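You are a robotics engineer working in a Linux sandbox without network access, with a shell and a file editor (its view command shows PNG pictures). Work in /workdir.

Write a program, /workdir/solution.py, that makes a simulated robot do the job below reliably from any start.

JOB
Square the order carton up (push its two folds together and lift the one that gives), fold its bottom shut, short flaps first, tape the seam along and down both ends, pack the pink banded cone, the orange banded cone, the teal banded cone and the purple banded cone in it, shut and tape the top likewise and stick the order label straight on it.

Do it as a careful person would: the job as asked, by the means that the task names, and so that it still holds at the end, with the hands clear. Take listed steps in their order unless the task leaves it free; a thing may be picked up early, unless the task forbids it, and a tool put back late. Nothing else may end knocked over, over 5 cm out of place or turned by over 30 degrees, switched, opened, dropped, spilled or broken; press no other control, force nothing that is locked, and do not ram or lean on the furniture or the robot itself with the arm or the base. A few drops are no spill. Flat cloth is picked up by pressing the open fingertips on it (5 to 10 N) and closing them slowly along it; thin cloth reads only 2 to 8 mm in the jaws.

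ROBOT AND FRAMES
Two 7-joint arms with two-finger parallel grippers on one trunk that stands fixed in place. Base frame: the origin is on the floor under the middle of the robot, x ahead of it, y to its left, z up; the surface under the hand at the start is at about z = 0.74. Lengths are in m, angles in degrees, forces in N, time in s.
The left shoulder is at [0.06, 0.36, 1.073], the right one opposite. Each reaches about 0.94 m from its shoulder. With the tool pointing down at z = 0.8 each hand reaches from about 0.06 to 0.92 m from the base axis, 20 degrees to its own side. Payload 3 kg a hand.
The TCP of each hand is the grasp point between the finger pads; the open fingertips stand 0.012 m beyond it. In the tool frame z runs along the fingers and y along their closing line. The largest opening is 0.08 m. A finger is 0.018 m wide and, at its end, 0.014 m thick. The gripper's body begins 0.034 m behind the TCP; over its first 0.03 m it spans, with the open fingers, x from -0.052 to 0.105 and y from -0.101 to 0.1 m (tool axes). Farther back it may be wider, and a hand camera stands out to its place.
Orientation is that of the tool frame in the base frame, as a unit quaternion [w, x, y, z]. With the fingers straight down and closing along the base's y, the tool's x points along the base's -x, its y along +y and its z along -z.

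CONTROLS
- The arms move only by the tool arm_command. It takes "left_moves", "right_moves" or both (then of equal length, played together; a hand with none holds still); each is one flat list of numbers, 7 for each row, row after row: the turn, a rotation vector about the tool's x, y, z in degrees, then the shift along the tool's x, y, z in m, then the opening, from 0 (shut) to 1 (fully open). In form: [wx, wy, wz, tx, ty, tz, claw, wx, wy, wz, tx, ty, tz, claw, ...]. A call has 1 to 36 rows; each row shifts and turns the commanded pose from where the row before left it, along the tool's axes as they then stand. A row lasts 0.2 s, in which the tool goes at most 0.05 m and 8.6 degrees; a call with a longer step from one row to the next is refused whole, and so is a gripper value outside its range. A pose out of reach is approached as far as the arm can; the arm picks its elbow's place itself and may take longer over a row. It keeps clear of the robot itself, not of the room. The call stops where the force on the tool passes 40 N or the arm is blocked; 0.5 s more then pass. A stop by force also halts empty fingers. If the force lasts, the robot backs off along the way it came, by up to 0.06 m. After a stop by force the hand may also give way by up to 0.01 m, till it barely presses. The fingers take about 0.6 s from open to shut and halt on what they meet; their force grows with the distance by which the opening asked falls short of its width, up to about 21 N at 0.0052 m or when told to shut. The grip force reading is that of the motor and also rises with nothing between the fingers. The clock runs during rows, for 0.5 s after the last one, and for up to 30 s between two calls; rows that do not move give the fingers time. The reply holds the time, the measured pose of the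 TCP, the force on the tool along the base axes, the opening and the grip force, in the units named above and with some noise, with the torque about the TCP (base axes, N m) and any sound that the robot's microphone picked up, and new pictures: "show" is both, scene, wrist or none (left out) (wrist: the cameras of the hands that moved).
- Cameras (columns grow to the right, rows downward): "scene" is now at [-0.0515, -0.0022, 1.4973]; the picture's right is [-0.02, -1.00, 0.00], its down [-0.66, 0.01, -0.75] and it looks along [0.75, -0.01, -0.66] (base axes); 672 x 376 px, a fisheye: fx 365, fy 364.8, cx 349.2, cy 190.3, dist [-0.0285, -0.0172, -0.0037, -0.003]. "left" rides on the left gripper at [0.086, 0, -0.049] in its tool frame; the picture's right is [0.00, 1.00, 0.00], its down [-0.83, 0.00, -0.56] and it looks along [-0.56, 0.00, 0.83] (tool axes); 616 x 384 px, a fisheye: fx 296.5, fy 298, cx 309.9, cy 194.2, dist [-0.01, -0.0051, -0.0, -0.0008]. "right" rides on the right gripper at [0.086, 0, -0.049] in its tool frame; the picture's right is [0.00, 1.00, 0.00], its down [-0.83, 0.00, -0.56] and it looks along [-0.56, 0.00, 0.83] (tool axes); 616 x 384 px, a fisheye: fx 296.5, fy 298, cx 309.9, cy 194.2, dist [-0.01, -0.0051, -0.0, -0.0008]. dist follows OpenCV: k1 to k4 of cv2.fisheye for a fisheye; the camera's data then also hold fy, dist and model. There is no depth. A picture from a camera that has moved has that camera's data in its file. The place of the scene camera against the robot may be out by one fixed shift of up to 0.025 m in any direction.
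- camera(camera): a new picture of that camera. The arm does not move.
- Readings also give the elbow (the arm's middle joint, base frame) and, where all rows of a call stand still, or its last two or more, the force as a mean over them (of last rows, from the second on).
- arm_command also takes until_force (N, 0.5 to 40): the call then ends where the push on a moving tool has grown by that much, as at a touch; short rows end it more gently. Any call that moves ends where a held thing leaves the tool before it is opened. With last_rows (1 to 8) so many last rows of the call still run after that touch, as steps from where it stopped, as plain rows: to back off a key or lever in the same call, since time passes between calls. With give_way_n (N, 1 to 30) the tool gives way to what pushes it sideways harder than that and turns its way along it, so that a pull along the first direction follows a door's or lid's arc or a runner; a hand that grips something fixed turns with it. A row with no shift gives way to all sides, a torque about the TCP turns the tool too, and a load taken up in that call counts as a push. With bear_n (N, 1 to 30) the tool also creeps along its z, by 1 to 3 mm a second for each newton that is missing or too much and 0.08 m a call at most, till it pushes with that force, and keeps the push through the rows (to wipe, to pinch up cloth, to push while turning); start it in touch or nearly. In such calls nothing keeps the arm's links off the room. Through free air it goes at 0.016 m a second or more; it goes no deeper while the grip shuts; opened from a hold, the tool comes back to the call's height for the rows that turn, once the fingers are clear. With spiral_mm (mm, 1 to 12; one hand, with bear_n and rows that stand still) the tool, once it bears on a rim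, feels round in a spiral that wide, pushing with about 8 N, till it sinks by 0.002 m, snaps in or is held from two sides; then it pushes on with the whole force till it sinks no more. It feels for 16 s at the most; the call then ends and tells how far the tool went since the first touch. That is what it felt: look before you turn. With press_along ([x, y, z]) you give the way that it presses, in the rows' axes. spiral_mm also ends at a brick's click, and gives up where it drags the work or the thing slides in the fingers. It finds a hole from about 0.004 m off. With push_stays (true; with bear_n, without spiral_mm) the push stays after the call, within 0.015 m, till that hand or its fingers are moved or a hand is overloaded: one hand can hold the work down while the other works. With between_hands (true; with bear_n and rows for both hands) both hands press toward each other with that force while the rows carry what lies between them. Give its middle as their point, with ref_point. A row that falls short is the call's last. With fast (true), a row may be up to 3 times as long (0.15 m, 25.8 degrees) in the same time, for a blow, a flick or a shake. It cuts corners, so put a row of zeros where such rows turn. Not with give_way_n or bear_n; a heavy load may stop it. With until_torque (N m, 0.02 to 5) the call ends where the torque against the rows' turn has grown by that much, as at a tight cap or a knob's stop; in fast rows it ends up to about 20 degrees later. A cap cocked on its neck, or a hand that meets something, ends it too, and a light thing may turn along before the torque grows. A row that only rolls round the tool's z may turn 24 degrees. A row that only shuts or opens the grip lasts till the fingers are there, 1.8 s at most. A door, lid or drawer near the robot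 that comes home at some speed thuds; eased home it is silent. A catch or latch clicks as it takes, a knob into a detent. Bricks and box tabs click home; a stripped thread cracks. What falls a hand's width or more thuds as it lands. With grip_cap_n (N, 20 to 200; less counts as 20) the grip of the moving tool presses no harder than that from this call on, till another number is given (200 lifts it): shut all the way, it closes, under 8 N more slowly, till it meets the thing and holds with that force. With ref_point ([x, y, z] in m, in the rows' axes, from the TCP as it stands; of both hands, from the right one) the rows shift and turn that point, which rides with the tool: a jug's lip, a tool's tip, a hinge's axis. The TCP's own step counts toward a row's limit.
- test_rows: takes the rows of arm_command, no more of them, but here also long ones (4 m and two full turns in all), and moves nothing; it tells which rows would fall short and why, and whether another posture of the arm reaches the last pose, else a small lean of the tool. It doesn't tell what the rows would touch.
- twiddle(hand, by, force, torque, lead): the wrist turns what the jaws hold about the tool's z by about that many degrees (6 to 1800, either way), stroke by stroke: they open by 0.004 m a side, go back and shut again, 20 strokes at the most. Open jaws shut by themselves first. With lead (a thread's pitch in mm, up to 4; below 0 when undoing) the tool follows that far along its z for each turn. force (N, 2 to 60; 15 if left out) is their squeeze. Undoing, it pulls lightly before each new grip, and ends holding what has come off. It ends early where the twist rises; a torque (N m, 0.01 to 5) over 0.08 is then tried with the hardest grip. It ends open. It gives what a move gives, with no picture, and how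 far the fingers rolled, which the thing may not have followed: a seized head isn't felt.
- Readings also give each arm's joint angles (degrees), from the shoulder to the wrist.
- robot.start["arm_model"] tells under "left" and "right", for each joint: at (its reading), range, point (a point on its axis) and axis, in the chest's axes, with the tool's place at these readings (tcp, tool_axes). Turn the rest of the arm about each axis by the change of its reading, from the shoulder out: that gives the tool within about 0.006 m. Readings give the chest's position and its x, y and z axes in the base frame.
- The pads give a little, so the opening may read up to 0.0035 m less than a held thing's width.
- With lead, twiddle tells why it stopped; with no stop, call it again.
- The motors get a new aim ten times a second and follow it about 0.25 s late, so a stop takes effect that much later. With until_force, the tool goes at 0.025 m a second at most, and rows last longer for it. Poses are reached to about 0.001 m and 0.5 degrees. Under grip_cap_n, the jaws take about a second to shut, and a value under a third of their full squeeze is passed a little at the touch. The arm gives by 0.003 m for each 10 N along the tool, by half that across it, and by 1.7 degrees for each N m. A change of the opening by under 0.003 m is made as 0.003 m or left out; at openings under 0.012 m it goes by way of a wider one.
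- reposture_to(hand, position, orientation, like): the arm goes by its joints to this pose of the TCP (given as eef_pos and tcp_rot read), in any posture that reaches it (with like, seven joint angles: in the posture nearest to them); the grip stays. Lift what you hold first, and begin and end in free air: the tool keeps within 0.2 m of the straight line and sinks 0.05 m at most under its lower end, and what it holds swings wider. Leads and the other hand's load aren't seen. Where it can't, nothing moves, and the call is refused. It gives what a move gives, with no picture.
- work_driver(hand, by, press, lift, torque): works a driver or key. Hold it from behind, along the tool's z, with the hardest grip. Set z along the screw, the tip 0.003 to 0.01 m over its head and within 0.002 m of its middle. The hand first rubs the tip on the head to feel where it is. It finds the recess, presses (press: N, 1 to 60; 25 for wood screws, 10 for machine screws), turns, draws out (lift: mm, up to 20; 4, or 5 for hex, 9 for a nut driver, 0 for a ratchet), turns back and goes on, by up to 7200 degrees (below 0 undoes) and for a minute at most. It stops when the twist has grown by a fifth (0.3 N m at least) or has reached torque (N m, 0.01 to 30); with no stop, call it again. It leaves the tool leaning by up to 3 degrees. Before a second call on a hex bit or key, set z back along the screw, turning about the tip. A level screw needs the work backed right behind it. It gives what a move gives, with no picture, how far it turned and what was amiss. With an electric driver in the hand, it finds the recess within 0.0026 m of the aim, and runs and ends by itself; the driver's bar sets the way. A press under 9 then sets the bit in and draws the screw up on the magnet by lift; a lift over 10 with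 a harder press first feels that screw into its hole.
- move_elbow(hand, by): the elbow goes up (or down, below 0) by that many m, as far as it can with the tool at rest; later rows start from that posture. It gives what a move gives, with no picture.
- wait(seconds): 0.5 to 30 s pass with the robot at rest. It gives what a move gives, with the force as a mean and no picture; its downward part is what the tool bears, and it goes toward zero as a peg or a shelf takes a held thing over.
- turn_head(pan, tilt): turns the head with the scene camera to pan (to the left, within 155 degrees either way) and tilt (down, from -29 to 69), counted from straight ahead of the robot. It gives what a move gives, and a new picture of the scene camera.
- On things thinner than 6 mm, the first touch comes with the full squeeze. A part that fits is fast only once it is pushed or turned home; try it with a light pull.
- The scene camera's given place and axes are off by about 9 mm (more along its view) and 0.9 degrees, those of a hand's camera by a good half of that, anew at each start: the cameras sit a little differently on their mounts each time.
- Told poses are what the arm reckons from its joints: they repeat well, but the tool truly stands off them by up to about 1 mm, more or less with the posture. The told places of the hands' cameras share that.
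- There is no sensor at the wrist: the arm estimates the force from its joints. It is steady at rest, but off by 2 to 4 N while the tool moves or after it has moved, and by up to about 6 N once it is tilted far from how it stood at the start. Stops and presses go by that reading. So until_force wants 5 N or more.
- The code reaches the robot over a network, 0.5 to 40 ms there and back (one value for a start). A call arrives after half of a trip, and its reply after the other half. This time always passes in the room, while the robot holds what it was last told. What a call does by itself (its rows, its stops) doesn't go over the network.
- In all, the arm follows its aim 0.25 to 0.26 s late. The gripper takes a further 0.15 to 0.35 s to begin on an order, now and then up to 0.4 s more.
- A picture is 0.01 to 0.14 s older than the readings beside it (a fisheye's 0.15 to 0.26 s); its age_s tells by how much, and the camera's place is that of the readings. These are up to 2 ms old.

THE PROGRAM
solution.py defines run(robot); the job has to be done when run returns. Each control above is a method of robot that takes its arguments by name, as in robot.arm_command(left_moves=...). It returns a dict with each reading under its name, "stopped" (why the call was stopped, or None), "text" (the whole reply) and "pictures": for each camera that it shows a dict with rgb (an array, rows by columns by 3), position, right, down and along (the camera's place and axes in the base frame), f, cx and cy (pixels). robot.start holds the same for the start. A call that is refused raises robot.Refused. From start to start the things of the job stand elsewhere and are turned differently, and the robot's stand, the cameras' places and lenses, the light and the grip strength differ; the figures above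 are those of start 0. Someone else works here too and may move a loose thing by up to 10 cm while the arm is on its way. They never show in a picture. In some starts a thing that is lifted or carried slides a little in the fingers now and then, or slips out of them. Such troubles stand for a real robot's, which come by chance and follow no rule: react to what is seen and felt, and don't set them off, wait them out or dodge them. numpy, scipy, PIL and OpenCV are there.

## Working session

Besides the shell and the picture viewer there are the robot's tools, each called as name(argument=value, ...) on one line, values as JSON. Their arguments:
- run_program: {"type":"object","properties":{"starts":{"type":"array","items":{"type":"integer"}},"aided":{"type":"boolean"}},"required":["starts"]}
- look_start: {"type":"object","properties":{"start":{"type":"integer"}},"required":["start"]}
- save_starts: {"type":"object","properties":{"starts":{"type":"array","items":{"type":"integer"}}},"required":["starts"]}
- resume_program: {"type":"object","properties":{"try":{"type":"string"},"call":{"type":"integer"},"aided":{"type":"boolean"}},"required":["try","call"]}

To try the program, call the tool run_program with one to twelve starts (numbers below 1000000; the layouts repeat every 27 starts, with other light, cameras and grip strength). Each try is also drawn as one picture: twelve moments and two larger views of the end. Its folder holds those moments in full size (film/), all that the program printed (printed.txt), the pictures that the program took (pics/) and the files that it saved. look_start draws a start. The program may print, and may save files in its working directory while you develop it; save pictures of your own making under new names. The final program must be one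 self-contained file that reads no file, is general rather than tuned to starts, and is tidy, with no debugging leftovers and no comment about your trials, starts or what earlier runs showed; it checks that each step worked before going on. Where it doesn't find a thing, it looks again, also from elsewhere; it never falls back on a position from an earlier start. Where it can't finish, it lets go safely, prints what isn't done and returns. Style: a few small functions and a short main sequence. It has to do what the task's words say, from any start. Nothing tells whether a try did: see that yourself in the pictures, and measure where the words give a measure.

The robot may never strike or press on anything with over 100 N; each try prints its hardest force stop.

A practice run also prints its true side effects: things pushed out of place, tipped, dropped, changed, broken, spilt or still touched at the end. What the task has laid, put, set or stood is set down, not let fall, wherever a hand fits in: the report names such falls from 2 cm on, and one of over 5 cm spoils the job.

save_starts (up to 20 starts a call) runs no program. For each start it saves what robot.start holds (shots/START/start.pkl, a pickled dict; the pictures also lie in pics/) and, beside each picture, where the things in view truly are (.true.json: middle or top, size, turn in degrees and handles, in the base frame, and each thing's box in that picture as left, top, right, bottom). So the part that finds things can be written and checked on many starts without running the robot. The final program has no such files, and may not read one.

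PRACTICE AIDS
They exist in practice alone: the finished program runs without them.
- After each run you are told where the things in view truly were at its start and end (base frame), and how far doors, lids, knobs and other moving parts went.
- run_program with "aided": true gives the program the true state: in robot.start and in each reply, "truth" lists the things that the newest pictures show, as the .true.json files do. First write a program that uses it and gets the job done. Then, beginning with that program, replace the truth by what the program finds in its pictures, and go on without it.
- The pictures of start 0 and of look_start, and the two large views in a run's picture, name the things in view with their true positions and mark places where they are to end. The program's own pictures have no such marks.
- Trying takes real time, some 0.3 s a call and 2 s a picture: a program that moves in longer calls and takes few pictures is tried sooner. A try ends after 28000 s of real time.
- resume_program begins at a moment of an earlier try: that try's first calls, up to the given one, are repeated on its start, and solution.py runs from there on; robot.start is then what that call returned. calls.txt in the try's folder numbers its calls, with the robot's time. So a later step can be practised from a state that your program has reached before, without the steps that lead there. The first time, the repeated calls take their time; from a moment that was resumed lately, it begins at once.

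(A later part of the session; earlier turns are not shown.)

resume_program(try="125_start5000", call=151)

```text
start 5000: the program ran to its end; ended at 274 s after 31 calls; force stops 0; side effects: order cone was dropped, not set down; purple banded cone was let fall 15 cm into its place; picture: runs/129_start5000/film.png
truly, at the start (base frame, m): pink banded cone middle [0.436, -0.171, 0.787], turned -152.0 degrees; order carton inside top [0.605, 0.129, 0.818], turned -115.0 degrees; orange banded cone middle [0.512, -0.219, 0.787], turned -71.0 degrees; teal banded cone middle [0.622, -0.351, 0.787], turned -22.0 degrees; purple banded cone middle [0.731, -0.286, 0.787], turned 11.0 degrees; order label middle [0.737, -0.144, 0.815], turned -112.0 degrees; order carton left bottom flap middle [0.581, 0.173, 0.748], turned to 0.0 degrees (shut 90.0, open 0.0); order carton front bottom flap middle [0.565, 0.148, 0.742], turned to 0.0 degrees (shut 90.0, open 0.0); order carton left wall middle [0.667, 0.133, 0.748], turned to 2.0 degrees (shut 90.0, open 0.0); order carton back bottom flap middle [0.501, 0.012, 0.751], turned to 0.0 degrees (shut 90.0, open 0.0); order carton back wall middle [0.591, -0.03, 0.751], turned to 178.0 degrees (shut 90.0, open 0.0); order carton right bottom flap middle [0.492, -0.017, 0.744], turned to -0.0 degrees (shut 90.0, open 0.0); order carton left top flap middle [0.753, 0.092, 0.748], turned to 0.0 degrees (shut 90.0, open 0.0); order carton right wall middle [0.578, -0.057, 0.744], turned to 2.0 degrees (shut 90.0, open 0.0); order carton front top flap middle [0.744, 0.064, 0.742], turned to 0.0 degrees (shut 90.0, open 0.0); label feeder middle [0.761, -0.154, 0.777], turned -112.0 degrees
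truly, at the end (base frame, m): pink banded cone middle [0.515, -0.601, 0.787], turned -152.0 degrees; order carton inside top [0.605, 0.129, 0.818], turned -115.0 degrees; orange banded cone middle [0.446, -0.681, 0.787], turned -72.0 degrees; teal banded cone middle [0.626, -0.602, 0.787], turned -22.0 degrees; purple banded cone middle [0.556, -0.701, 0.787], turned 9.0 degrees; order label middle [0.737, -0.144, 0.815], turned -112.0 degrees; red tape gun middle [0.589, 0.384, 0.769], turned 1.0 degrees
truly, parts that move: order carton left bottom flap turns from 90 (shut) to 0 (open) degrees: 0 at the start, 0 to 0 on the way, 0 at the end; order carton front bottom flap turns from 90 (shut) to 0 (open) degrees: 0 at the start, 0 to 0 on the way, 0 at the end; order carton left wall turns from 90 (shut) to 0 (open) degrees: 2 at the start, 2 to 2 on the way, 2 at the end; order carton back bottom flap turns from 90 (shut) to 0 (open) degrees: 0 at the start, 0 to 0 on the way, 0 at the end; order carton back wall turns from 90 (shut) to 0 (open) degrees: 178 at the start, 178 to 178 on the way, 178 at the end; order carton right bottom flap turns from 90 (shut) to 0 (open) degrees: -0 at the start, -0 to -0 on the way, -0 at the end; order carton left top flap turns from 90 (shut) to 0 (open) degrees: 0 at the start, 0 to 0 on the way, 0 at the end; order carton right wall turns from 90 (shut) to 0 (open) degrees: 2 at the start, 2 to 2 on the way, 2 at the end
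```

resume_program(try="125_start5000", call=153)

```text
start 5000: the program ran to its end; ended at 295 s after 44 calls; force stops 0; side effects: none; picture: runs/130_start5000/film.png
truly, at the start (base frame, m): pink banded cone middle [0.436, -0.171, 0.787], turned -152.0 degrees; order carton inside top [0.605, 0.129, 0.818], turned -115.0 degrees; orange banded cone middle [0.512, -0.219, 0.787], turned -71.0 degrees; teal banded cone middle [0.622, -0.351, 0.787], turned -22.0 degrees; purple banded cone middle [0.731, -0.286, 0.787], turned 11.0 degrees; order label middle [0.737, -0.144, 0.815], turned -112.0 degrees; order carton left bottom flap middle [0.581, 0.173, 0.748], turned to 0.0 degrees (shut 90.0, open 0.0); order carton front bottom flap middle [0.565, 0.148, 0.742], turned to 0.0 degrees (shut 90.0, open 0.0); order carton left wall middle [0.667, 0.133, 0.748], turned to 2.0 degrees (shut 90.0, open 0.0); order carton back bottom flap middle [0.501, 0.012, 0.751], turned to 0.0 degrees (shut 90.0, open 0.0); order carton back wall middle [0.591, -0.03, 0.751], turned to 178.0 degrees (shut 90.0, open 0.0); order carton right bottom flap middle [0.492, -0.017, 0.744], turned to -0.0 degrees (shut 90.0, open 0.0); order carton left top flap middle [0.753, 0.092, 0.748], turned to 0.0 degrees (shut 90.0, open 0.0); order carton right wall middle [0.578, -0.057, 0.744], turned to 2.0 degrees (shut 90.0, open 0.0); order carton front top flap middle [0.744, 0.064, 0.742], turned to 0.0 degrees (shut 90.0, open 0.0); label feeder middle [0.761, -0.154, 0.777], turned -112.0 degrees
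truly, at the end (base frame, m): pink banded cone middle [0.515, -0.601, 0.787], turned -152.0 degrees; order carton inside top [0.605, 0.129, 0.818], turned -115.0 degrees; orange banded cone middle [0.446, -0.681, 0.787], turned -72.0 degrees; teal banded cone middle [0.626, -0.602, 0.787], turned -22.0 degrees; purple banded cone middle [0.585, -0.701, 0.787], turned 6.0 degrees; order label middle [0.737, -0.144, 0.815], turned -112.0 degrees; red tape gun middle [0.589, 0.384, 0.769], turned 1.0 degrees
truly, parts that move: order carton left bottom flap turns from 90 (shut) to 0 (open) degrees: 0 at the start, 0 to 0 on the way, 0 at the end; order carton front bottom flap turns from 90 (shut) to 0 (open) degrees: 0 at the start, 0 to 0 on the way, 0 at the end; order carton left wall turns from 90 (shut) to 0 (open) degrees: 2 at the start, 2 to 2 on the way, 2 at the end; order carton back bottom flap turns from 90 (shut) to 0 (open) degrees: 0 at the start, 0 to 0 on the way, 0 at the end; order carton back wall turns from 90 (shut) to 0 (open) degrees: 178 at the start, 178 to 178 on the way, 178 at the end; order carton right bottom flap turns from 90 (shut) to 0 (open) degrees: -0 at the start, -0 to -0 on the way, -0 at the end; order carton left top flap turns from 90 (shut) to 0 (open) degrees: 0 at the start, 0 to 0 on the way, 0 at the end; order carton right wall turns from 90 (shut) to 0 (open) degrees: 2 at the start, 2 to 2 on the way, 2 at the end
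```

```bash
cd /workdir && sed -i 's/\broll_pose\b/on_edge_pose/g' src/d_paths.py src/f_seal.py && ./mk.sh src/[a-z]_*.py && wc -l solution.py && awk 'length>130' solution.py; grep -n "tipping_path\|tip_gun" solution.py; python3 -m pyflakes solution.py 2>&1 | head; rm -rf dev/src_131 && cp -r src dev/src_131; grep -n -A28 "^def lay_flat" solution.py
```

```text
1736 solution.py
python3.13: No module named pyflakes
1400:def lay_flat(room):
1401-    """Takes the gun that stands on edge by its roll, and leans it over in its own place till it settles on its side."""
1402-    bot, spot, place = room.bot, room.spots.pop("gun on edge"), room.gun_place.shifted(-0.105, -0.03)
1403-    bot.fly(spot.paths({"left": [on_edge_pose(0, 0.18), on_edge_pose()]}), claw=1)
1404-    bot.move({"left": spot.pose(on_edge_pose(0, 0.05))})
1405-    if bot.move({"left": spot.pose(on_edge_pose())}, until_force=7) and bot.grip("left", 0) > 0.04:
1406-        bot.fly(place.paths({"left": [on_edge_pose(0, 0.25), on_edge_pose(48)]}))
1407-        bot.move({"left": place.pose(on_edge_pose(48, 0.06))})
1408-        bot.move({"left": place.pose(on_edge_pose(48))}, until_force=7)
1409-    bot.grip("left", 1)
1410-    bot.shift({"left": -0.06 * bot.aim["left"][1][:, 2]}, step=0.005)
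1411-
1412-
1413-def fetch_gun(room, top):
1414-    """Finds the gun that was lost, slides the carton clear of it and takes it up the right way round."""
1415-    for _ in attempts("the tape gun could not be laid flat"):
1416-        side, spot = room.search_gun()
1417-        name = "gun" if side else "gun on edge"
1418-        room.spots[name] = spot
1419-        bring(room, Need(high_clasp(top, 0.025), BOX, (-15, 25), name), top, shut=True)
1420-        if side:
1421-            break
1422-        lay_flat(room)
1423-    take_gun(room, side)
1424-    if side < 0:
1425-        turn_gun(room.bot)
1426-
1427-
1428-def gun_slip(bot):
```

run_program(starts=[5010,5011,5012,5013,5014,5015,5016,5017,5018,5019])

```text
start 5010: the program ran to its end; ended at 1162 s after 683 calls; force stops 0; side effects: none; picture: runs/131_start5010/film.png
truly, at the start (base frame, m): pink banded cone middle [0.478, -0.234, 0.787], turned -130.0 degrees; order carton inside top [0.516, 0.137, 0.818], turned -88.0 degrees; orange banded cone middle [0.562, -0.394, 0.787], turned -152.0 degrees; teal banded cone middle [0.733, -0.346, 0.787], turned 143.0 degrees; purple banded cone middle [0.771, -0.168, 0.787], turned 122.0 degrees; order label middle [0.612, -0.196, 0.815], turned -113.0 degrees; order carton back bottom flap middle [0.477, -0.014, 0.751], turned to 0.0 degrees (shut 90.0, open 0.0); order carton front bottom flap middle [0.472, 0.135, 0.742], turned to 0.0 degrees (shut 90.0, open 0.0); order carton left bottom flap middle [0.474, 0.166, 0.748], turned to 0.0 degrees (shut 90.0, open 0.0); order carton back wall middle [0.576, -0.011, 0.751], turned to 178.0 degrees (shut 90.0, open 0.0); order carton right bottom flap middle [0.482, -0.044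, 0.744], turned to -0.0 degrees (shut 90.0, open 0.0); order carton left wall middle [0.569, 0.169, 0.748], turned to 2.0 degrees (shut 90.0, open 0.0); order carton right wall middle [0.577, -0.041, 0.744], turned to 2.0 degrees (shut 90.0, open 0.0); order carton back top flap middle [0.675, -0.007, 0.751], turned to 0.0 degrees (shut 90.0, open 0.0); order carton front top flap middle [0.669, 0.143, 0.742], turned to 0.0 degrees (shut 90.0, open 0.0); order carton left top flap middle [0.664, 0.173, 0.748], turned to 0.0 degrees (shut 90.0, open 0.0)
truly, at the end (base frame, m): order carton middle [0.509, 0.139, 0.802], turned 1.0 degrees; order label middle [0.512, 0.024, 0.865], turned -90.0 degrees; order carton front top flap middle [0.51, 0.1, 0.863], turned to 90.2 degrees (shut 90.0, open 0.0); order carton left top flap middle [0.439, 0.06, 0.859], turned to 90.0 degrees (shut 90.0, open 0.0); order carton right top flap middle [0.577, 0.063, 0.859], turned to 90.0 degrees (shut 90.0, open 0.0); order carton back top flap middle [0.506, 0.023, 0.863], turned to 90.3 degrees (shut 90.0, open 0.0); label feeder middle [0.636, -0.207, 0.777], turned -113.0 degrees; red tape gun middle [0.588, 0.338, 0.769], turned 5.0 degrees; order carton left wall middle [0.401, 0.061, 0.802], turned to 91.5 degrees (shut 90.0, open 0.0)
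truly, parts that move: order carton back bottom flap turns from 90 (shut) to 0 (open) degrees: 0 at the start, -27.1 to 90.3 on the way, 90 at the end; order carton front bottom flap turns from 90 (shut) to 0 (open) degrees: 0 at the start, -1.5 to 90.3 on the way, 90 at the end; order carton left bottom flap turns from 90 (shut) to 0 (open) degrees: 0 at the start, -0.8 to 98.6 on the way, 89.7 at the end; order carton back wall turns from 90 (shut) to 0 (open) degrees: 178 at the start, 45 to 178 on the way, 88.5 at the end; order carton right bottom flap turns from 90 (shut) to 0 (open) degrees: -0 at the start, -0 to 98.7 on the way, 89.7 at the end; order carton left wall turns from 90 (shut) to 0 (open) degrees: 2 at the start, 2 to 135 on the way, 91.5 at the end; order carton right wall turns from 90 (shut) to 0 (open) degrees: 2 at the start, 2 to 135 on the way, 91.5 at the end; order carton back top flap turns from 90 (shut) to 0 (open) degrees: 0 at the start, -49 to 90.4 on the way, 90.3 at the end

start 5011: the program ran to its end; ended at 1096 s after 637 calls; force stops 0; side effects: none; picture: runs/131_start5011/film.png
truly, at the start (base frame, m): pink banded cone middle [0.682, -0.276, 0.787], turned -107.0 degrees; order carton inside top [0.6, 0.175, 0.818], turned -90.0 degrees; orange banded cone middle [0.563, -0.308, 0.787], turned 139.0 degrees; teal banded cone middle [0.482, -0.264, 0.787], turned 120.0 degrees; purple banded cone middle [0.495, -0.177, 0.787], turned -10.0 degrees; order label middle [0.765, -0.175, 0.815], turned -90.0 degrees; order carton left bottom flap middle [0.56, 0.205, 0.748], turned to 0.0 degrees (shut 90.0, open 0.0); order carton front bottom flap middle [0.556, 0.175, 0.742], turned to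 0.0 degrees (shut 90.0, open 0.0); order carton back bottom flap middle [0.556, 0.025, 0.751], turned to 0.0 degrees (shut 90.0, open 0.0); order carton right bottom flap middle [0.56, -0.005, 0.744], turned to -0.0 degrees (shut 90.0, open 0.0); order carton left wall middle [0.655, 0.205, 0.748], turned to 2.0 degrees (shut 90.0, open 0.0); order carton back wall middle [0.655, 0.025, 0.751], turned to 178.0 degrees (shut 90.0, open 0.0); order carton right wall middle [0.655, -0.005, 0.744], turned to 2.0 degrees (shut 90.0, open 0.0); label feeder middle [0.791, -0.175, 0.777], turned -90.0 degrees; order carton left top flap middle [0.75, 0.205, 0.748], turned to 0.0 degrees (shut 90.0, open 0.0); order carton front top flap middle [0.754, 0.175, 0.742], turned to 0.0 degrees (shut 90.0, open 0.0)
truly, at the end (base frame, m): order carton middle [0.532, 0.118, 0.802], turned 12.0 degrees; order label middle [0.559, 0.007, 0.865], turned -78.0 degrees; order carton front top flap middle [0.541, 0.081, 0.863], turned to 90.2 degrees (shut 90.0, open 0.0); order carton right top flap middle [0.613, 0.058, 0.859], turned to 90.0 degrees (shut 90.0, open 0.0); order carton left top flap middle [0.48, 0.027, 0.859], turned to 90.0 degrees (shut 90.0, open 0.0); order carton back top flap middle [0.553, 0.004, 0.863], turned to 90.3 degrees (shut 90.0, open 0.0); order carton back wall middle [0.561, -0.033, 0.802], turned to 88.4 degrees (shut 90.0, open 0.0)
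truly, parts that move: order carton left bottom flap turns from 90 (shut) to 0 (open) degrees: 0 at the start, 0 to 100 on the way, 89.7 at the end; order carton front bottom flap turns from 90 (shut) to 0 (open) degrees: 0 at the start, 0 to 90.3 on the way, 90 at the end; order carton back bottom flap turns from 90 (shut) to 0 (open) degrees: 0 at the start, -20.6 to 90.4 on the way, 90 at the end; order carton right bottom flap turns from 90 (shut) to 0 (open) degrees: -0 at the start, -0 to 100.1 on the way, 89.7 at the end; order carton left wall turns from 90 (shut) to 0 (open) degrees: 2 at the start, 2 to 135 on the way, 91.6 at the end; order carton back wall turns from 90 (shut) to 0 (open) degrees: 178 at the start, 45 to 178 on the way, 88.4 at the end; order carton right wall turns from 90 (shut) to 0 (open) degrees: 2 at the start, 2 to 135 on the way, 91.6 at the end; order carton left top flap turns from 90 (shut) to 0 (open) degrees: 0 at the start, -23.7 to 90.7 on the way, 90 at the end

start 5012: the program ran to its end; ended at 1110 s after 652 calls; force stops 0; side effects: none; picture: runs/131_start5012/film.png
truly, at the start (base frame, m): pink banded cone middle [0.471, -0.115, 0.787], turned 165.0 degrees; order carton inside top [0.498, 0.253, 0.818], turned -103.0 degrees; orange banded cone middle [0.595, -0.182, 0.787], turned 171.0 degrees; teal banded cone middle [0.622, -0.306, 0.787], turned 141.0 degrees; purple banded cone middle [0.429, -0.214, 0.787], turned -130.0 degrees; order label middle [0.711, -0.159, 0.815], turned -115.0 degrees; order carton left wall middle [0.558, 0.27, 0.748], turned to 2.0 degrees (shut 90.0, open 0.0); order carton left top flap middle [0.65, 0.248, 0.748], turned to 0.0 degrees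 (shut 90.0, open 0.0); order carton front top flap middle [0.647, 0.218, 0.742], turned to 0.0 degrees (shut 90.0, open 0.0); red tape gun middle [0.614, 0.441, 0.769], turned 2.0 degrees; order carton left bottom flap middle [0.465, 0.292, 0.748], turned to 0.0 degrees (shut 90.0, open 0.0); order carton front bottom flap middle [0.455, 0.263, 0.742], turned to 0.0 degrees (shut 90.0, open 0.0); label feeder middle [0.735, -0.17, 0.777], turned -115.0 degrees; order carton back wall middle [0.517, 0.095, 0.751], turned to 178.0 degrees (shut 90.0, open 0.0); order carton back top flap middle [0.613, 0.072, 0.751], turned to 0.0 degrees (shut 90.0, open 0.0); order carton right wall middle [0.51, 0.065, 0.744], turned to 2.0 degrees (shut 90.0, open 0.0)
truly, at the end (base frame, m): order carton middle [0.511, 0.159, 0.802], turned 9.0 degrees; order label middle [0.529, 0.046, 0.865], turned -82.0 degrees; order carton front top flap middle [0.517, 0.121, 0.863], turned to 90.2 degrees (shut 90.0, open 0.0); order carton right top flap middle [0.589, 0.093, 0.859], turned to 90.0 degrees (shut 90.0, open 0.0); order carton left top flap middle [0.453, 0.071, 0.859], turned to 90.0 degrees (shut 90.0, open 0.0); order carton back top flap middle [0.525, 0.044, 0.863], turned to 90.3 degrees (shut 90.0, open 0.0); order carton left wall middle [0.415, 0.066, 0.802], turned to 91.3 degrees (shut 90.0, open 0.0)
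truly, parts that move: order carton left wall turns from 90 (shut) to 0 (open) degrees: 2 at the start, 2 to 135 on the way, 91.3 at the end; order carton left top flap turns from 90 (shut) to 0 (open) degrees: 0 at the start, -24.3 to 90.6 on the way, 90 at the end; order carton front top flap turns from 90 (shut) to 0 (open) degrees: 0 at the start, -48.8 to 90.4 on the way, 90.2 at the end; order carton left bottom flap turns from 90 (shut) to 0 (open) degrees: 0 at the start, 0 to 97.9 on the way, 89.7 at the end; order carton front bottom flap turns from 90 (shut) to 0 (open) degrees: 0 at the start, 0 to 90.3 on the way, 90 at the end; order carton back wall turns from 90 (shut) to 0 (open) degrees: 178 at the start, 45 to 178 on the way, 88.7 at the end; order carton back top flap turns from 90 (shut) to 0 (open) degrees: 0 at the start, -49 to 90.4 on the way, 90.3 at the end; order carton right wall turns from 90 (shut) to 0 (open) degrees: 2 at the start, 2 to 135 on the way, 91.3 at the end

start 5013: the program ran to its end; ended at 524 s after 300 calls; force stops 2, the hardest at 40 N; side effects: none; picture: runs/131_start5013/film.png
truly, at the start (base frame, m): pink banded cone middle [0.455, -0.083, 0.787], turned 139.0 degrees; order carton inside top [0.402, 0.271, 0.818], turned -93.0 degrees; orange banded cone middle [0.583, -0.242, 0.787], turned -137.0 degrees; teal banded cone middle [0.364, -0.031, 0.787], turned -119.0 degrees; purple banded cone middle [0.369, -0.171, 0.787], turned 125.0 degrees; order label middle [0.599, -0.057, 0.815], turned -85.0 degrees; order carton left top flap middle [0.554, 0.293, 0.748], turned to 0.0 degrees (shut 90.0, open 0.0); order carton front top flap middle [0.556, 0.262, 0.742],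 turned to 0.0 degrees (shut 90.0, open 0.0); order carton back top flap middle [0.547, 0.113, 0.751], turned to 0.0 degrees (shut 90.0, open 0.0); order carton left wall middle [0.459, 0.298, 0.748], turned to 2.0 degrees (shut 90.0, open 0.0); order carton back wall middle [0.448, 0.119, 0.751], turned to 178.0 degrees (shut 90.0, open 0.0); order carton right top flap middle [0.541, 0.083, 0.744], turned to -0.0 degrees (shut 90.0, open 0.0); order carton right wall middle [0.446, 0.088, 0.744], turned to 2.0 degrees (shut 90.0, open 0.0); order carton left bottom flap middle [0.364, 0.304, 0.748], turned to 0.0 degrees (shut 90.0, open 0.0); order carton front bottom flap middle [0.358, 0.274, 0.742], turned to 0.0 degrees (shut 90.0, open 0.0); order carton back bottom flap middle [0.349, 0.124, 0.751], turned to 0.0 degrees (shut 90.0, open 0.0)
truly, at the end (base frame, m): pink banded cone middle [0.556, -0.7, 0.787], turned 140.0 degrees; order carton inside top [0.525, 0.224, 0.818], turned -141.0 degrees; orange banded cone middle [0.407, -0.601, 0.787], turned -143.0 degrees; teal banded cone middle [0.626, -0.6, 0.787], turned -118.0 degrees; purple banded cone middle [0.516, -0.599, 0.787], turned 125.0 degrees; order label middle [0.599, -0.057, 0.815], turned -85.0 degrees; order carton left bottom flap middle [0.524, 0.274, 0.755], turned to 0.0 degrees (shut 90.0, open 0.0); order carton front bottom flap middle [0.497, 0.258, 0.742], turned to 0.1 degrees (shut 90.0, open 0.0); order carton left wall middle [0.583, 0.2, 0.755], turned to 7.5 degrees (shut 90.0, open 0.0); order carton back bottom flap middle [0.381, 0.165, 0.765], turned to 0.8 degrees (shut 90.0, open 0.0)
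truly, parts that move: order carton left top flap turns from 90 (shut) to 0 (open) degrees: 0 at the start, 0 to 0 on the way, 0 at the end; order carton front top flap turns from 90 (shut) to 0 (open) degrees: 0 at the start, 0 to 0.1 on the way, 0.1 at the end; order carton back top flap turns from 90 (shut) to 0 (open) degrees: 0 at the start, 0 to 0 on the way, 0 at the end; order carton left wall turns from 90 (shut) to 0 (open) degrees: 2 at the start, 2 to 82.8 on the way, 7.5 at the end; order carton back wall turns from 90 (shut) to 0 (open) degrees: 178 at the start, 97.3 to 178 on the way, 172.5 at the end; order carton right top flap turns from 90 (shut) to 0 (open) degrees: -0 at the start, -0 to -0 on the way, -0 at the end; order carton right wall turns from 90 (shut) to 0 (open) degrees: 2 at the start, 2 to 82.7 on the way, 8.6 at the end; order carton left bottom flap turns from 90 (shut) to 0 (open) degrees: 0 at the start, 0 to 0 on the way, 0 at the end
Stopped: the opened carton could not be stood up. Not done: stand it up, square it, fold the short bottom flaps, shut and tape the bottom, turn the carton over, open its top wide, pack the cones, shut and tape the top, stick the label on.

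start 5014: the program ran to its end; ended at 1200 s after 675 calls; force stops 0; side effects: none; picture: runs/131_start5014/film.png
truly, at the start (base frame, m): pink banded cone middle [0.559, -0.261, 0.787], turned -96.0 degrees; order carton inside top [0.646, 0.192, 0.818], turned -97.0 degrees; orange banded cone middle [0.577, -0.172, 0.787], turned -125.0 degrees; teal banded cone middle [0.856, -0.019, 0.787], turned -150.0 degrees; purple banded cone middle [0.722, -0.284, 0.787], turned 23.0 degrees; order label middle [0.77, -0.173, 0.815], turned -81.0 degrees; order carton left bottom flap middle [0.609, 0.227, 0.748], turned to 0.0 degrees (shut 90.0, open 0.0); order carton left wall middle [0.703, 0.215, 0.748], turned to 2.0 degrees (shut 90.0, open 0.0); order carton front bottom flap middle [0.602, 0.197, 0.742], turned to 0.0 degrees (shut 90.0, open 0.0); red tape gun middle [0.719, 0.382, 0.769], turned 0.0 degrees; order carton left top flap middle [0.798, 0.204, 0.748], turned to 0.0 degrees (shut 90.0, open 0.0); order carton front top flap middle [0.798, 0.174, 0.742], turned to 0.0 degrees (shut 90.0, open 0.0); order carton back bottom flap middle [0.584, 0.048, 0.751], turned to 0.0 degrees (shut 90.0, open 0.0); order carton back wall middle [0.682, 0.037, 0.751], turned to 178.0 degrees (shut 90.0, open 0.0); order carton right bottom flap middle [0.585, 0.018, 0.744], turned to -0.0 degrees (shut 90.0, open 0.0); order carton right wall middle [0.679, 0.007, 0.744], turned to 2.0 degrees (shut 90.0, open 0.0)
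truly, at the end (base frame, m): order carton middle [0.562, 0.112, 0.802], turned 19.0 degrees; order label middle [0.604, 0.006, 0.865], turned -72.0 degrees; order carton front top flap middle [0.575, 0.076, 0.863], turned to 90.2 degrees (shut 90.0, open 0.0); order carton left top flap middle [0.521, 0.016, 0.859], turned to 90.0 degrees (shut 90.0, open 0.0); order carton right top flap middle [0.65, 0.062, 0.859], turned to 90.0 degrees (shut 90.0, open 0.0); order carton back top flap middle [0.596, 0.002, 0.863], turned to 90.3 degrees (shut 90.0, open 0.0)
truly, parts that move: order carton left bottom flap turns from 90 (shut) to 0 (open) degrees: 0 at the start, 0 to 98.6 on the way, 89.7 at the end; order carton left wall turns from 90 (shut) to 0 (open) degrees: 2 at the start, 2 to 135 on the way, 91.2 at the end; order carton front bottom flap turns from 90 (shut) to 0 (open) degrees: 0 at the start, -1.4 to 90.3 on the way, 90 at the end; order carton left top flap turns from 90 (shut) to 0 (open) degrees: 0 at the start, -24.5 to 90.6 on the way, 90 at the end; order carton front top flap turns from 90 (shut) to 0 (open) degrees: 0 at the start, -48.7 to 90.4 on the way, 90.2 at the end; order carton back bottom flap turns from 90 (shut) to 0 (open) degrees: 0 at the start, -18.1 to 90.4 on the way, 90 at the end; order carton back wall turns from 90 (shut) to 0 (open) degrees: 178 at the start, 45 to 178 on the way, 88.8 at the end; order carton right bottom flap turns from 90 (shut) to 0 (open) degrees: -0 at the start, -0 to 99.5 on the way, 89.7 at the end

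start 5015: the program ran to its end; ended at 1131 s after 670 calls; force stops 0; side effects: none; picture: runs/131_start5015/film.png
truly, at the start (base frame, m): pink banded cone middle [0.502, -0.121, 0.787], turned -145.0 degrees; order carton inside top [0.454, 0.202, 0.818], turned -76.0 degrees; orange banded cone middle [0.49, -0.202, 0.787], turned 15.0 degrees; teal banded cone middle [0.394, -0.083, 0.787], turned 59.0 degrees; purple banded cone middle [0.563, -0.231, 0.787], turned -97.0 degrees; order label middle [0.658, -0.116, 0.815], turned -76.0 degrees; order carton left wall middle [0.499, 0.245, 0.748], turned to 2.0 degrees (shut 90.0, open 0.0); order carton left top flap middle [0.591, 0.269, 0.748], turned to 0.0 degrees (shut 90.0, open 0.0); order carton front top flap middle [0.603, 0.241, 0.742], turned to 0.0 degrees (shut 90.0, open 0.0); order carton back wall middle [0.544, 0.071, 0.751], turned to 178.0 degrees (shut 90.0, open 0.0); order carton left bottom flap middle [0.407, 0.222, 0.748], turned to 0.0 degrees (shut 90.0, open 0.0); order carton front bottom flap middle [0.411, 0.192, 0.742], turned to 0.0 degrees (shut 90.0, open 0.0); order carton back top flap middle [0.64, 0.095, 0.751], turned to 0.0 degrees (shut 90.0, open 0.0); order carton right wall middle [0.552, 0.042, 0.744], turned to 2.0 degrees (shut 90.0, open 0.0); order carton back bottom flap middle [0.448, 0.046, 0.751], turned to 0.0 degrees (shut 90.0, open 0.0); order carton right bottom flap middle [0.46, 0.018, 0.744], turned to -0.0 degrees (shut 90.0, open 0.0)
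truly, at the end (base frame, m): order carton middle [0.471, 0.087, 0.802], turned 14.0 degrees; order label middle [0.503, -0.023, 0.865], turned -77.0 degrees; order carton front top flap middle [0.48, 0.049, 0.863], turned to 90.2 degrees (shut 90.0, open 0.0); order carton back top flap middle [0.495, -0.027, 0.863], turned to 90.3 degrees (shut 90.0, open 0.0); order carton right top flap middle [0.554, 0.029, 0.859], turned to 90.0 degrees (shut 90.0, open 0.0); order carton left top flap middle [0.421, -0.006, 0.859], turned to 90.0 degrees (shut 90.0, open 0.0); order carton back wall middle [0.504, -0.064, 0.802], turned to 88.5 degrees (shut 90.0, open 0.0)
truly, parts that move: order carton left wall turns from 90 (shut) to 0 (open) degrees: 2 at the start, 2 to 135 on the way, 91.5 at the end; order carton left top flap turns from 90 (shut) to 0 (open) degrees: 0 at the start, -23.3 to 90.4 on the way, 90 at the end; order carton front top flap turns from 90 (shut) to 0 (open) degrees: 0 at the start, -48.7 to 90.4 on the way, 90.2 at the end; order carton back wall turns from 90 (shut) to 0 (open) degrees: 178 at the start, 45 to 178 on the way, 88.5 at the end; order carton left bottom flap turns from 90 (shut) to 0 (open) degrees: 0 at the start, 0 to 96.6 on the way, 89.7 at the end; order carton front bottom flap turns from 90 (shut) to 0 (open) degrees: 0 at the start, -1.3 to 90.3 on the way, 90 at the end; order carton back top flap turns from 90 (shut) to 0 (open) degrees: 0 at the start, -48.3 to 90.3 on the way, 90.3 at the end; order carton right wall turns from 90 (shut) to 0 (open) degrees: 2 at the start, 2 to 135 on the way, 91.5 at the end

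start 5016: the program ran to its end; ended at 1194 s after 689 calls; force stops 0; side effects: none; picture: runs/131_start5016/film.png
truly, at the start (base frame, m): pink banded cone middle [0.405, -0.046, 0.787], turned 34.0 degrees; order carton inside top [0.528, 0.203, 0.819], turned -77.0 degrees; orange banded cone middle [0.43, -0.168, 0.787], turned 174.0 degrees; teal banded cone middle [0.486, -0.083, 0.787], turned 156.0 degrees; purple banded cone middle [0.667, -0.254, 0.787], turned -117.0 degrees; order label middle [0.693, -0.098, 0.815], turned -80.0 degrees; order carton left wall middle [0.575, 0.245, 0.748], turned to 2.0 degrees (shut 90.0, open 0.0); order carton left top flap middle [0.667, 0.266, 0.748], turned to 0.0 degrees (shut 90.0, open 0.0); order carton front top flap middle [0.678, 0.238, 0.742], turned to -0.0 degrees (shut 90.0, open 0.0); red tape gun middle [0.606, 0.437, 0.769], turned 4.0 degrees; order carton left bottom flap middle [0.482, 0.223, 0.748], turned to 0.0 degrees (shut 90.0, open 0.0); order carton front bottom flap middle [0.485, 0.193, 0.742], turned to -0.0 degrees (shut 90.0, open 0.0); label feeder middle [0.719, -0.094, 0.777], turned -80.0 degrees; order carton back bottom flap middle [0.52, 0.047, 0.751], turned to 0.0 degrees (shut 90.0, open 0.0); order carton back wall middle [0.616, 0.069, 0.751], turned to 178.0 degrees (shut 90.0, open 0.0); order carton back top flap middle [0.712, 0.092, 0.751], turned to 0.0 degrees (shut 90.0, open 0.0)
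truly, at the end (base frame, m): order carton middle [0.463, 0.116, 0.802], turned 10.0 degrees; order label middle [0.483, 0.002, 0.865], turned -81.0 degrees; order carton front top flap middle [0.469, 0.078, 0.863], turned to 90.2 degrees (shut 90.0, open 0.0); order carton right top flap middle [0.541, 0.052, 0.859], turned to 89.9 degrees (shut 90.0, open 0.0); order carton left top flap middle [0.406, 0.027, 0.859], turned to 89.9 degrees (shut 90.0, open 0.0); order carton back top flap middle [0.477, 0.001, 0.863], turned to 90.2 degrees (shut 90.0, open 0.0); order carton back wall middle [0.484, -0.036, 0.802], turned to 88.3 degrees (shut 90.0, open 0.0)
truly, parts that move: order carton left wall turns from 90 (shut) to 0 (open) degrees: 2 at the start, 2 to 135 on the way, 91.7 at the end; order carton left top flap turns from 90 (shut) to 0 (open) degrees: 0 at the start, -23.1 to 90.6 on the way, 89.9 at the end; order carton front top flap turns from 90 (shut) to 0 (open) degrees: -0 at the start, -48.4 to 90.4 on the way, 90.2 at the end; order carton left bottom flap turns from 90 (shut) to 0 (open) degrees: 0 at the start, 0 to 99.5 on the way, 89.7 at the end; order carton front bottom flap turns from 90 (shut) to 0 (open) degrees: -0 at the start, -1.1 to 90.3 on the way, 90 at the end; order carton back bottom flap turns from 90 (shut) to 0 (open) degrees: 0 at the start, -21.1 to 90.3 on the way, 90 at the end; order carton back wall turns from 90 (shut) to 0 (open) degrees: 178 at the start, 45 to 178 on the way, 88.3 at the end; order carton back top flap turns from 90 (shut) to 0 (open) degrees: 0 at the start, -49.2 to 90.4 on the way, 90.2 at the end

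start 5017: the program ran to its end; ended at 1161 s after 682 calls; force stops 0; side effects: none; picture: runs/131_start5017/film.png
truly, at the start (base frame, m): pink banded cone middle [0.479, -0.284, 0.787], turned -75.0 degrees; order carton inside top [0.538, 0.113, 0.818], turned -88.0 degrees; orange banded cone middle [0.443, -0.189, 0.787], turned 71.0 degrees; teal banded cone middle [0.77, 0.071, 0.787], turned -177.0 degrees; purple banded cone middle [0.43, -0.1, 0.787], turned -58.0 degrees; order label middle [0.642, -0.22, 0.815], turned -114.0 degrees; label feeder middle [0.666, -0.231, 0.777], turned -114.0 degrees; order carton left top flap middle [0.686, 0.149, 0.748], turned to 0.0 degrees (shut 90.0, open 0.0); order carton left wall middle [0.591, 0.145, 0.748], turned to 2.0 degrees (shut 90.0, open 0.0); order carton front top flap middle [0.691, 0.119, 0.742], turned to 0.0 degrees (shut 90.0, open 0.0); red tape gun middle [0.637, 0.325, 0.769], turned -3.0 degrees; order carton left bottom flap middle [0.496, 0.141, 0.748], turned to 0.0 degrees (shut 90.0, open 0.0); order carton back top flap middle [0.697, -0.031, 0.751], turned to 0.0 degrees (shut 90.0, open 0.0); order carton front bottom flap middle [0.493, 0.111, 0.742], turned to 0.0 degrees (shut 90.0, open 0.0); order carton back wall middle [0.598, -0.035, 0.751], turned to 178.0 degrees (shut 90.0, open 0.0); order carton right wall middle [0.599, -0.065, 0.744], turned to 2.0 degrees (shut 90.0, open 0.0)
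truly, at the end (base frame, m): order carton middle [0.498, 0.101, 0.802], turned 0.0 degrees; order label middle [0.496, -0.013, 0.865], turned -90.0 degrees; order carton front top flap middle [0.498, 0.063, 0.863], turned to 90.2 degrees (shut 90.0, open 0.0); order carton back top flap middle [0.493, -0.015, 0.863], turned to 90.2 degrees (shut 90.0, open 0.0); order carton right top flap middle [0.564, 0.026, 0.859], turned to 89.9 degrees (shut 90.0, open 0.0); order carton left top flap middle [0.427, 0.022, 0.859], turned to 89.9 degrees (shut 90.0, open 0.0); order carton back wall middle [0.493, -0.053, 0.802], turned to 87.7 degrees (shut 90.0, open 0.0); label feeder middle [0.666, -0.231, 0.777], turned -114.0 degrees; red tape gun middle [0.635, 0.327, 0.769], turned -3.0 degrees
truly, parts that move: order carton left top flap turns from 90 (shut) to 0 (open) degrees: 0 at the start, -21.5 to 90.4 on the way, 89.9 at the end; order carton left wall turns from 90 (shut) to 0 (open) degrees: 2 at the start, 2 to 135 on the way, 92.3 at the end; order carton front top flap turns from 90 (shut) to 0 (open) degrees: 0 at the start, -48.9 to 90.4 on the way, 90.2 at the end; order carton left bottom flap turns from 90 (shut) to 0 (open) degrees: 0 at the start, 0 to 99.5 on the way, 89.7 at the end; order carton back top flap turns from 90 (shut) to 0 (open) degrees: 0 at the start, -49.2 to 90.3 on the way, 90.2 at the end; order carton front bottom flap turns from 90 (shut) to 0 (open) degrees: 0 at the start, -1.4 to 90.3 on the way, 90 at the end; order carton back wall turns from 90 (shut) to 0 (open) degrees: 178 at the start, 45 to 178 on the way, 87.7 at the end; order carton right wall turns from 90 (shut) to 0 (open) degrees: 2 at the start, 2 to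 135 on the way, 92.3 at the end

start 5018: the program ran to its end; ended at 1377 s after 818 calls; force stops 1, the hardest at 40 N; side effects: none; picture: runs/131_start5018/film.png
truly, at the start (base frame, m): pink banded cone middle [0.34, -0.103, 0.787], turned -3.0 degrees; order carton inside top [0.404, 0.194, 0.818], turned -84.0 degrees; orange banded cone middle [0.503, -0.168, 0.787], turned 64.0 degrees; teal banded cone middle [0.644, 0.068, 0.787], turned 112.0 degrees; purple banded cone middle [0.49, -0.287, 0.787], turned -40.0 degrees; order label middle [0.618, -0.103, 0.815], turned -112.0 degrees; order carton left top flap middle [0.549, 0.24, 0.748], turned to 0.0 degrees (shut 90.0, open 0.0); order carton front top flap middle [0.556, 0.211, 0.742], turned to 0.0 degrees (shut 90.0, open 0.0); label feeder middle [0.642, -0.113, 0.777], turned -112.0 degrees; order carton left wall middle [0.455, 0.23, 0.748], turned to 2.0 degrees (shut 90.0, open 0.0); order carton back top flap middle [0.573, 0.062, 0.751], turned to 0.0 degrees (shut 90.0, open 0.0); order carton back wall middle [0.474, 0.051, 0.751], turned to 178.0 degrees (shut 90.0, open 0.0); order carton right top flap middle [0.572, 0.032, 0.744], turned to -0.0 degrees (shut 90.0, open 0.0); red tape gun middle [0.577, 0.434, 0.769], turned 0.0 degrees; order carton left bottom flap middle [0.361, 0.22, 0.748], turned to 0.0 degrees (shut 90.0, open 0.0); order carton right wall middle [0.478, 0.021, 0.744], turned to 2.0 degrees (shut 90.0, open 0.0)
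truly, at the end (base frame, m): order carton middle [0.477, 0.213, 0.802], turned 13.0 degrees; order label middle [0.466, 0.096, 0.865], turned -87.0 degrees; order carton front top flap middle [0.485, 0.176, 0.863], turned to 90.2 degrees (shut 90.0, open 0.0); order carton right top flap middle [0.559, 0.154, 0.859], turned to 89.9 degrees (shut 90.0, open 0.0); order carton back top flap middle [0.499, 0.099, 0.863], turned to 90.2 degrees (shut 90.0, open 0.0); order carton left top flap middle [0.425, 0.121, 0.859], turned to 89.9 degrees (shut 90.0, open 0.0); order carton left wall middle [0.388, 0.114, 0.802], turned to 91.2 degrees (shut 90.0, open 0.0); order carton back wall middle [0.507, 0.062, 0.802], turned to 88.8 degrees (shut 90.0, open 0.0)
truly, parts that move: order carton left top flap turns from 90 (shut) to 0 (open) degrees: 0 at the start, -24.3 to 90.6 on the way, 89.9 at the end; order carton front top flap turns from 90 (shut) to 0 (open) degrees: 0 at the start, -48.6 to 90.4 on the way, 90.2 at the end; order carton left wall turns from 90 (shut) to 0 (open) degrees: 2 at the start, 2 to 135 on the way, 91.2 at the end; order carton back top flap turns from 90 (shut) to 0 (open) degrees: 0 at the start, -48.8 to 90.4 on the way, 90.2 at the end; order carton back wall turns from 90 (shut) to 0 (open) degrees: 178 at the start, 45 to 178 on the way, 88.8 at the end; order carton right top flap turns from 90 (shut) to 0 (open) degrees: -0 at the start, -25.4 to 90.6 on the way, 89.9 at the end; order carton left bottom flap turns from 90 (shut) to 0 (open) degrees: 0 at the start, 0 to 98.7 on the way, 89.7 at the end; order carton right wall turns from 90 (shut) to 0 (open) degrees: 2 at the start, 2 to 135 on the way, 91.2 at the end

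start 5019: the program ran to its end; ended at 1177 s after 673 calls; force stops 0; side effects: none; picture: runs/131_start5019/film.png
truly, at the start (base frame, m): pink banded cone middle [0.588, -0.173, 0.787], turned -102.0 degrees; order carton inside top [0.54, 0.222, 0.818], turned -91.0 degrees; orange banded cone middle [0.495, -0.178, 0.787], turned -111.0 degrees; teal banded cone middle [0.559, -0.099, 0.787], turned -127.0 degrees; purple banded cone middle [0.613, -0.252, 0.787], turned -21.0 degrees; order label middle [0.743, -0.128, 0.815], turned -118.0 degrees; order carton left bottom flap middle [0.5, 0.253, 0.748], turned to 0.0 degrees (shut 90.0, open 0.0); order carton front bottom flap middle [0.496, 0.223, 0.742], turned to 0.0 degrees (shut 90.0, open 0.0); order carton left wall middle [0.595, 0.251, 0.748], turned to 2.0 degrees (shut 90.0, open 0.0); order carton back bottom flap middle [0.494, 0.073, 0.751], turned to 0.0 degrees (shut 90.0, open 0.0); order carton back wall middle [0.593, 0.071, 0.751], turned to 178.0 degrees (shut 90.0, open 0.0); order carton right bottom flap middle [0.497, 0.043, 0.744], turned to -0.0 degrees (shut 90.0, open 0.0); order carton right wall middle [0.592, 0.041, 0.744], turned to 2.0 degrees (shut 90.0, open 0.0); order carton left top flap middle [0.69, 0.25, 0.748], turned to 0.0 degrees (shut 90.0, open 0.0); order carton front top flap middle [0.694, 0.22, 0.742], turned to 0.0 degrees (shut 90.0, open 0.0); label feeder middle [0.766, -0.14, 0.777], turned -118.0 degrees
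truly, at the end (base frame, m): order carton middle [0.548, 0.196, 0.802], turned 8.0 degrees; order label middle [0.57, 0.082, 0.865], turned -83.0 degrees; order carton front top flap middle [0.554, 0.158, 0.863], turned to 90.1 degrees (shut 90.0, open 0.0); order carton left top flap middle [0.49, 0.109, 0.859], turned to 90.0 degrees (shut 90.0, open 0.0); order carton right top flap middle [0.626, 0.131, 0.859], turned to 90.0 degrees (shut 90.0, open 0.0); order carton back top flap middle [0.562, 0.081, 0.863], turned to 90.3 degrees (shut 90.0, open 0.0); order carton left wall middle [0.452, 0.104, 0.802], turned to 91.3 degrees (shut 90.0, open 0.0); order carton back wall middle [0.567, 0.044, 0.802], turned to 88.7 degrees (shut 90.0, open 0.0)
truly, parts that move: order carton left bottom flap turns from 90 (shut) to 0 (open) degrees: 0 at the start, 0 to 98.6 on the way, 89.7 at the end; order carton front bottom flap turns from 90 (shut) to 0 (open) degrees: 0 at the start, 0 to 90.4 on the way, 90 at the end; order carton left wall turns from 90 (shut) to 0 (open) degrees: 2 at the start, 2 to 135 on the way, 91.3 at the end; order carton back bottom flap turns from 90 (shut) to 0 (open) degrees: 0 at the start, -19.3 to 90.3 on the way, 90 at the end; order carton back wall turns from 90 (shut) to 0 (open) degrees: 178 at the start, 45 to 178 on the way, 88.7 at the end; order carton right bottom flap turns from 90 (shut) to 0 (open) degrees: -0 at the start, -0 to 99.9 on the way, 89.7 at the end; order carton right wall turns from 90 (shut) to 0 (open) degrees: 2 at the start, 2 to 135 on the way, 91.3 at the end; order carton left top flap turns from 90 (shut) to 0 (open) degrees: 0 at the start, -22.1 to 91.1 on the way, 90 at the end
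```

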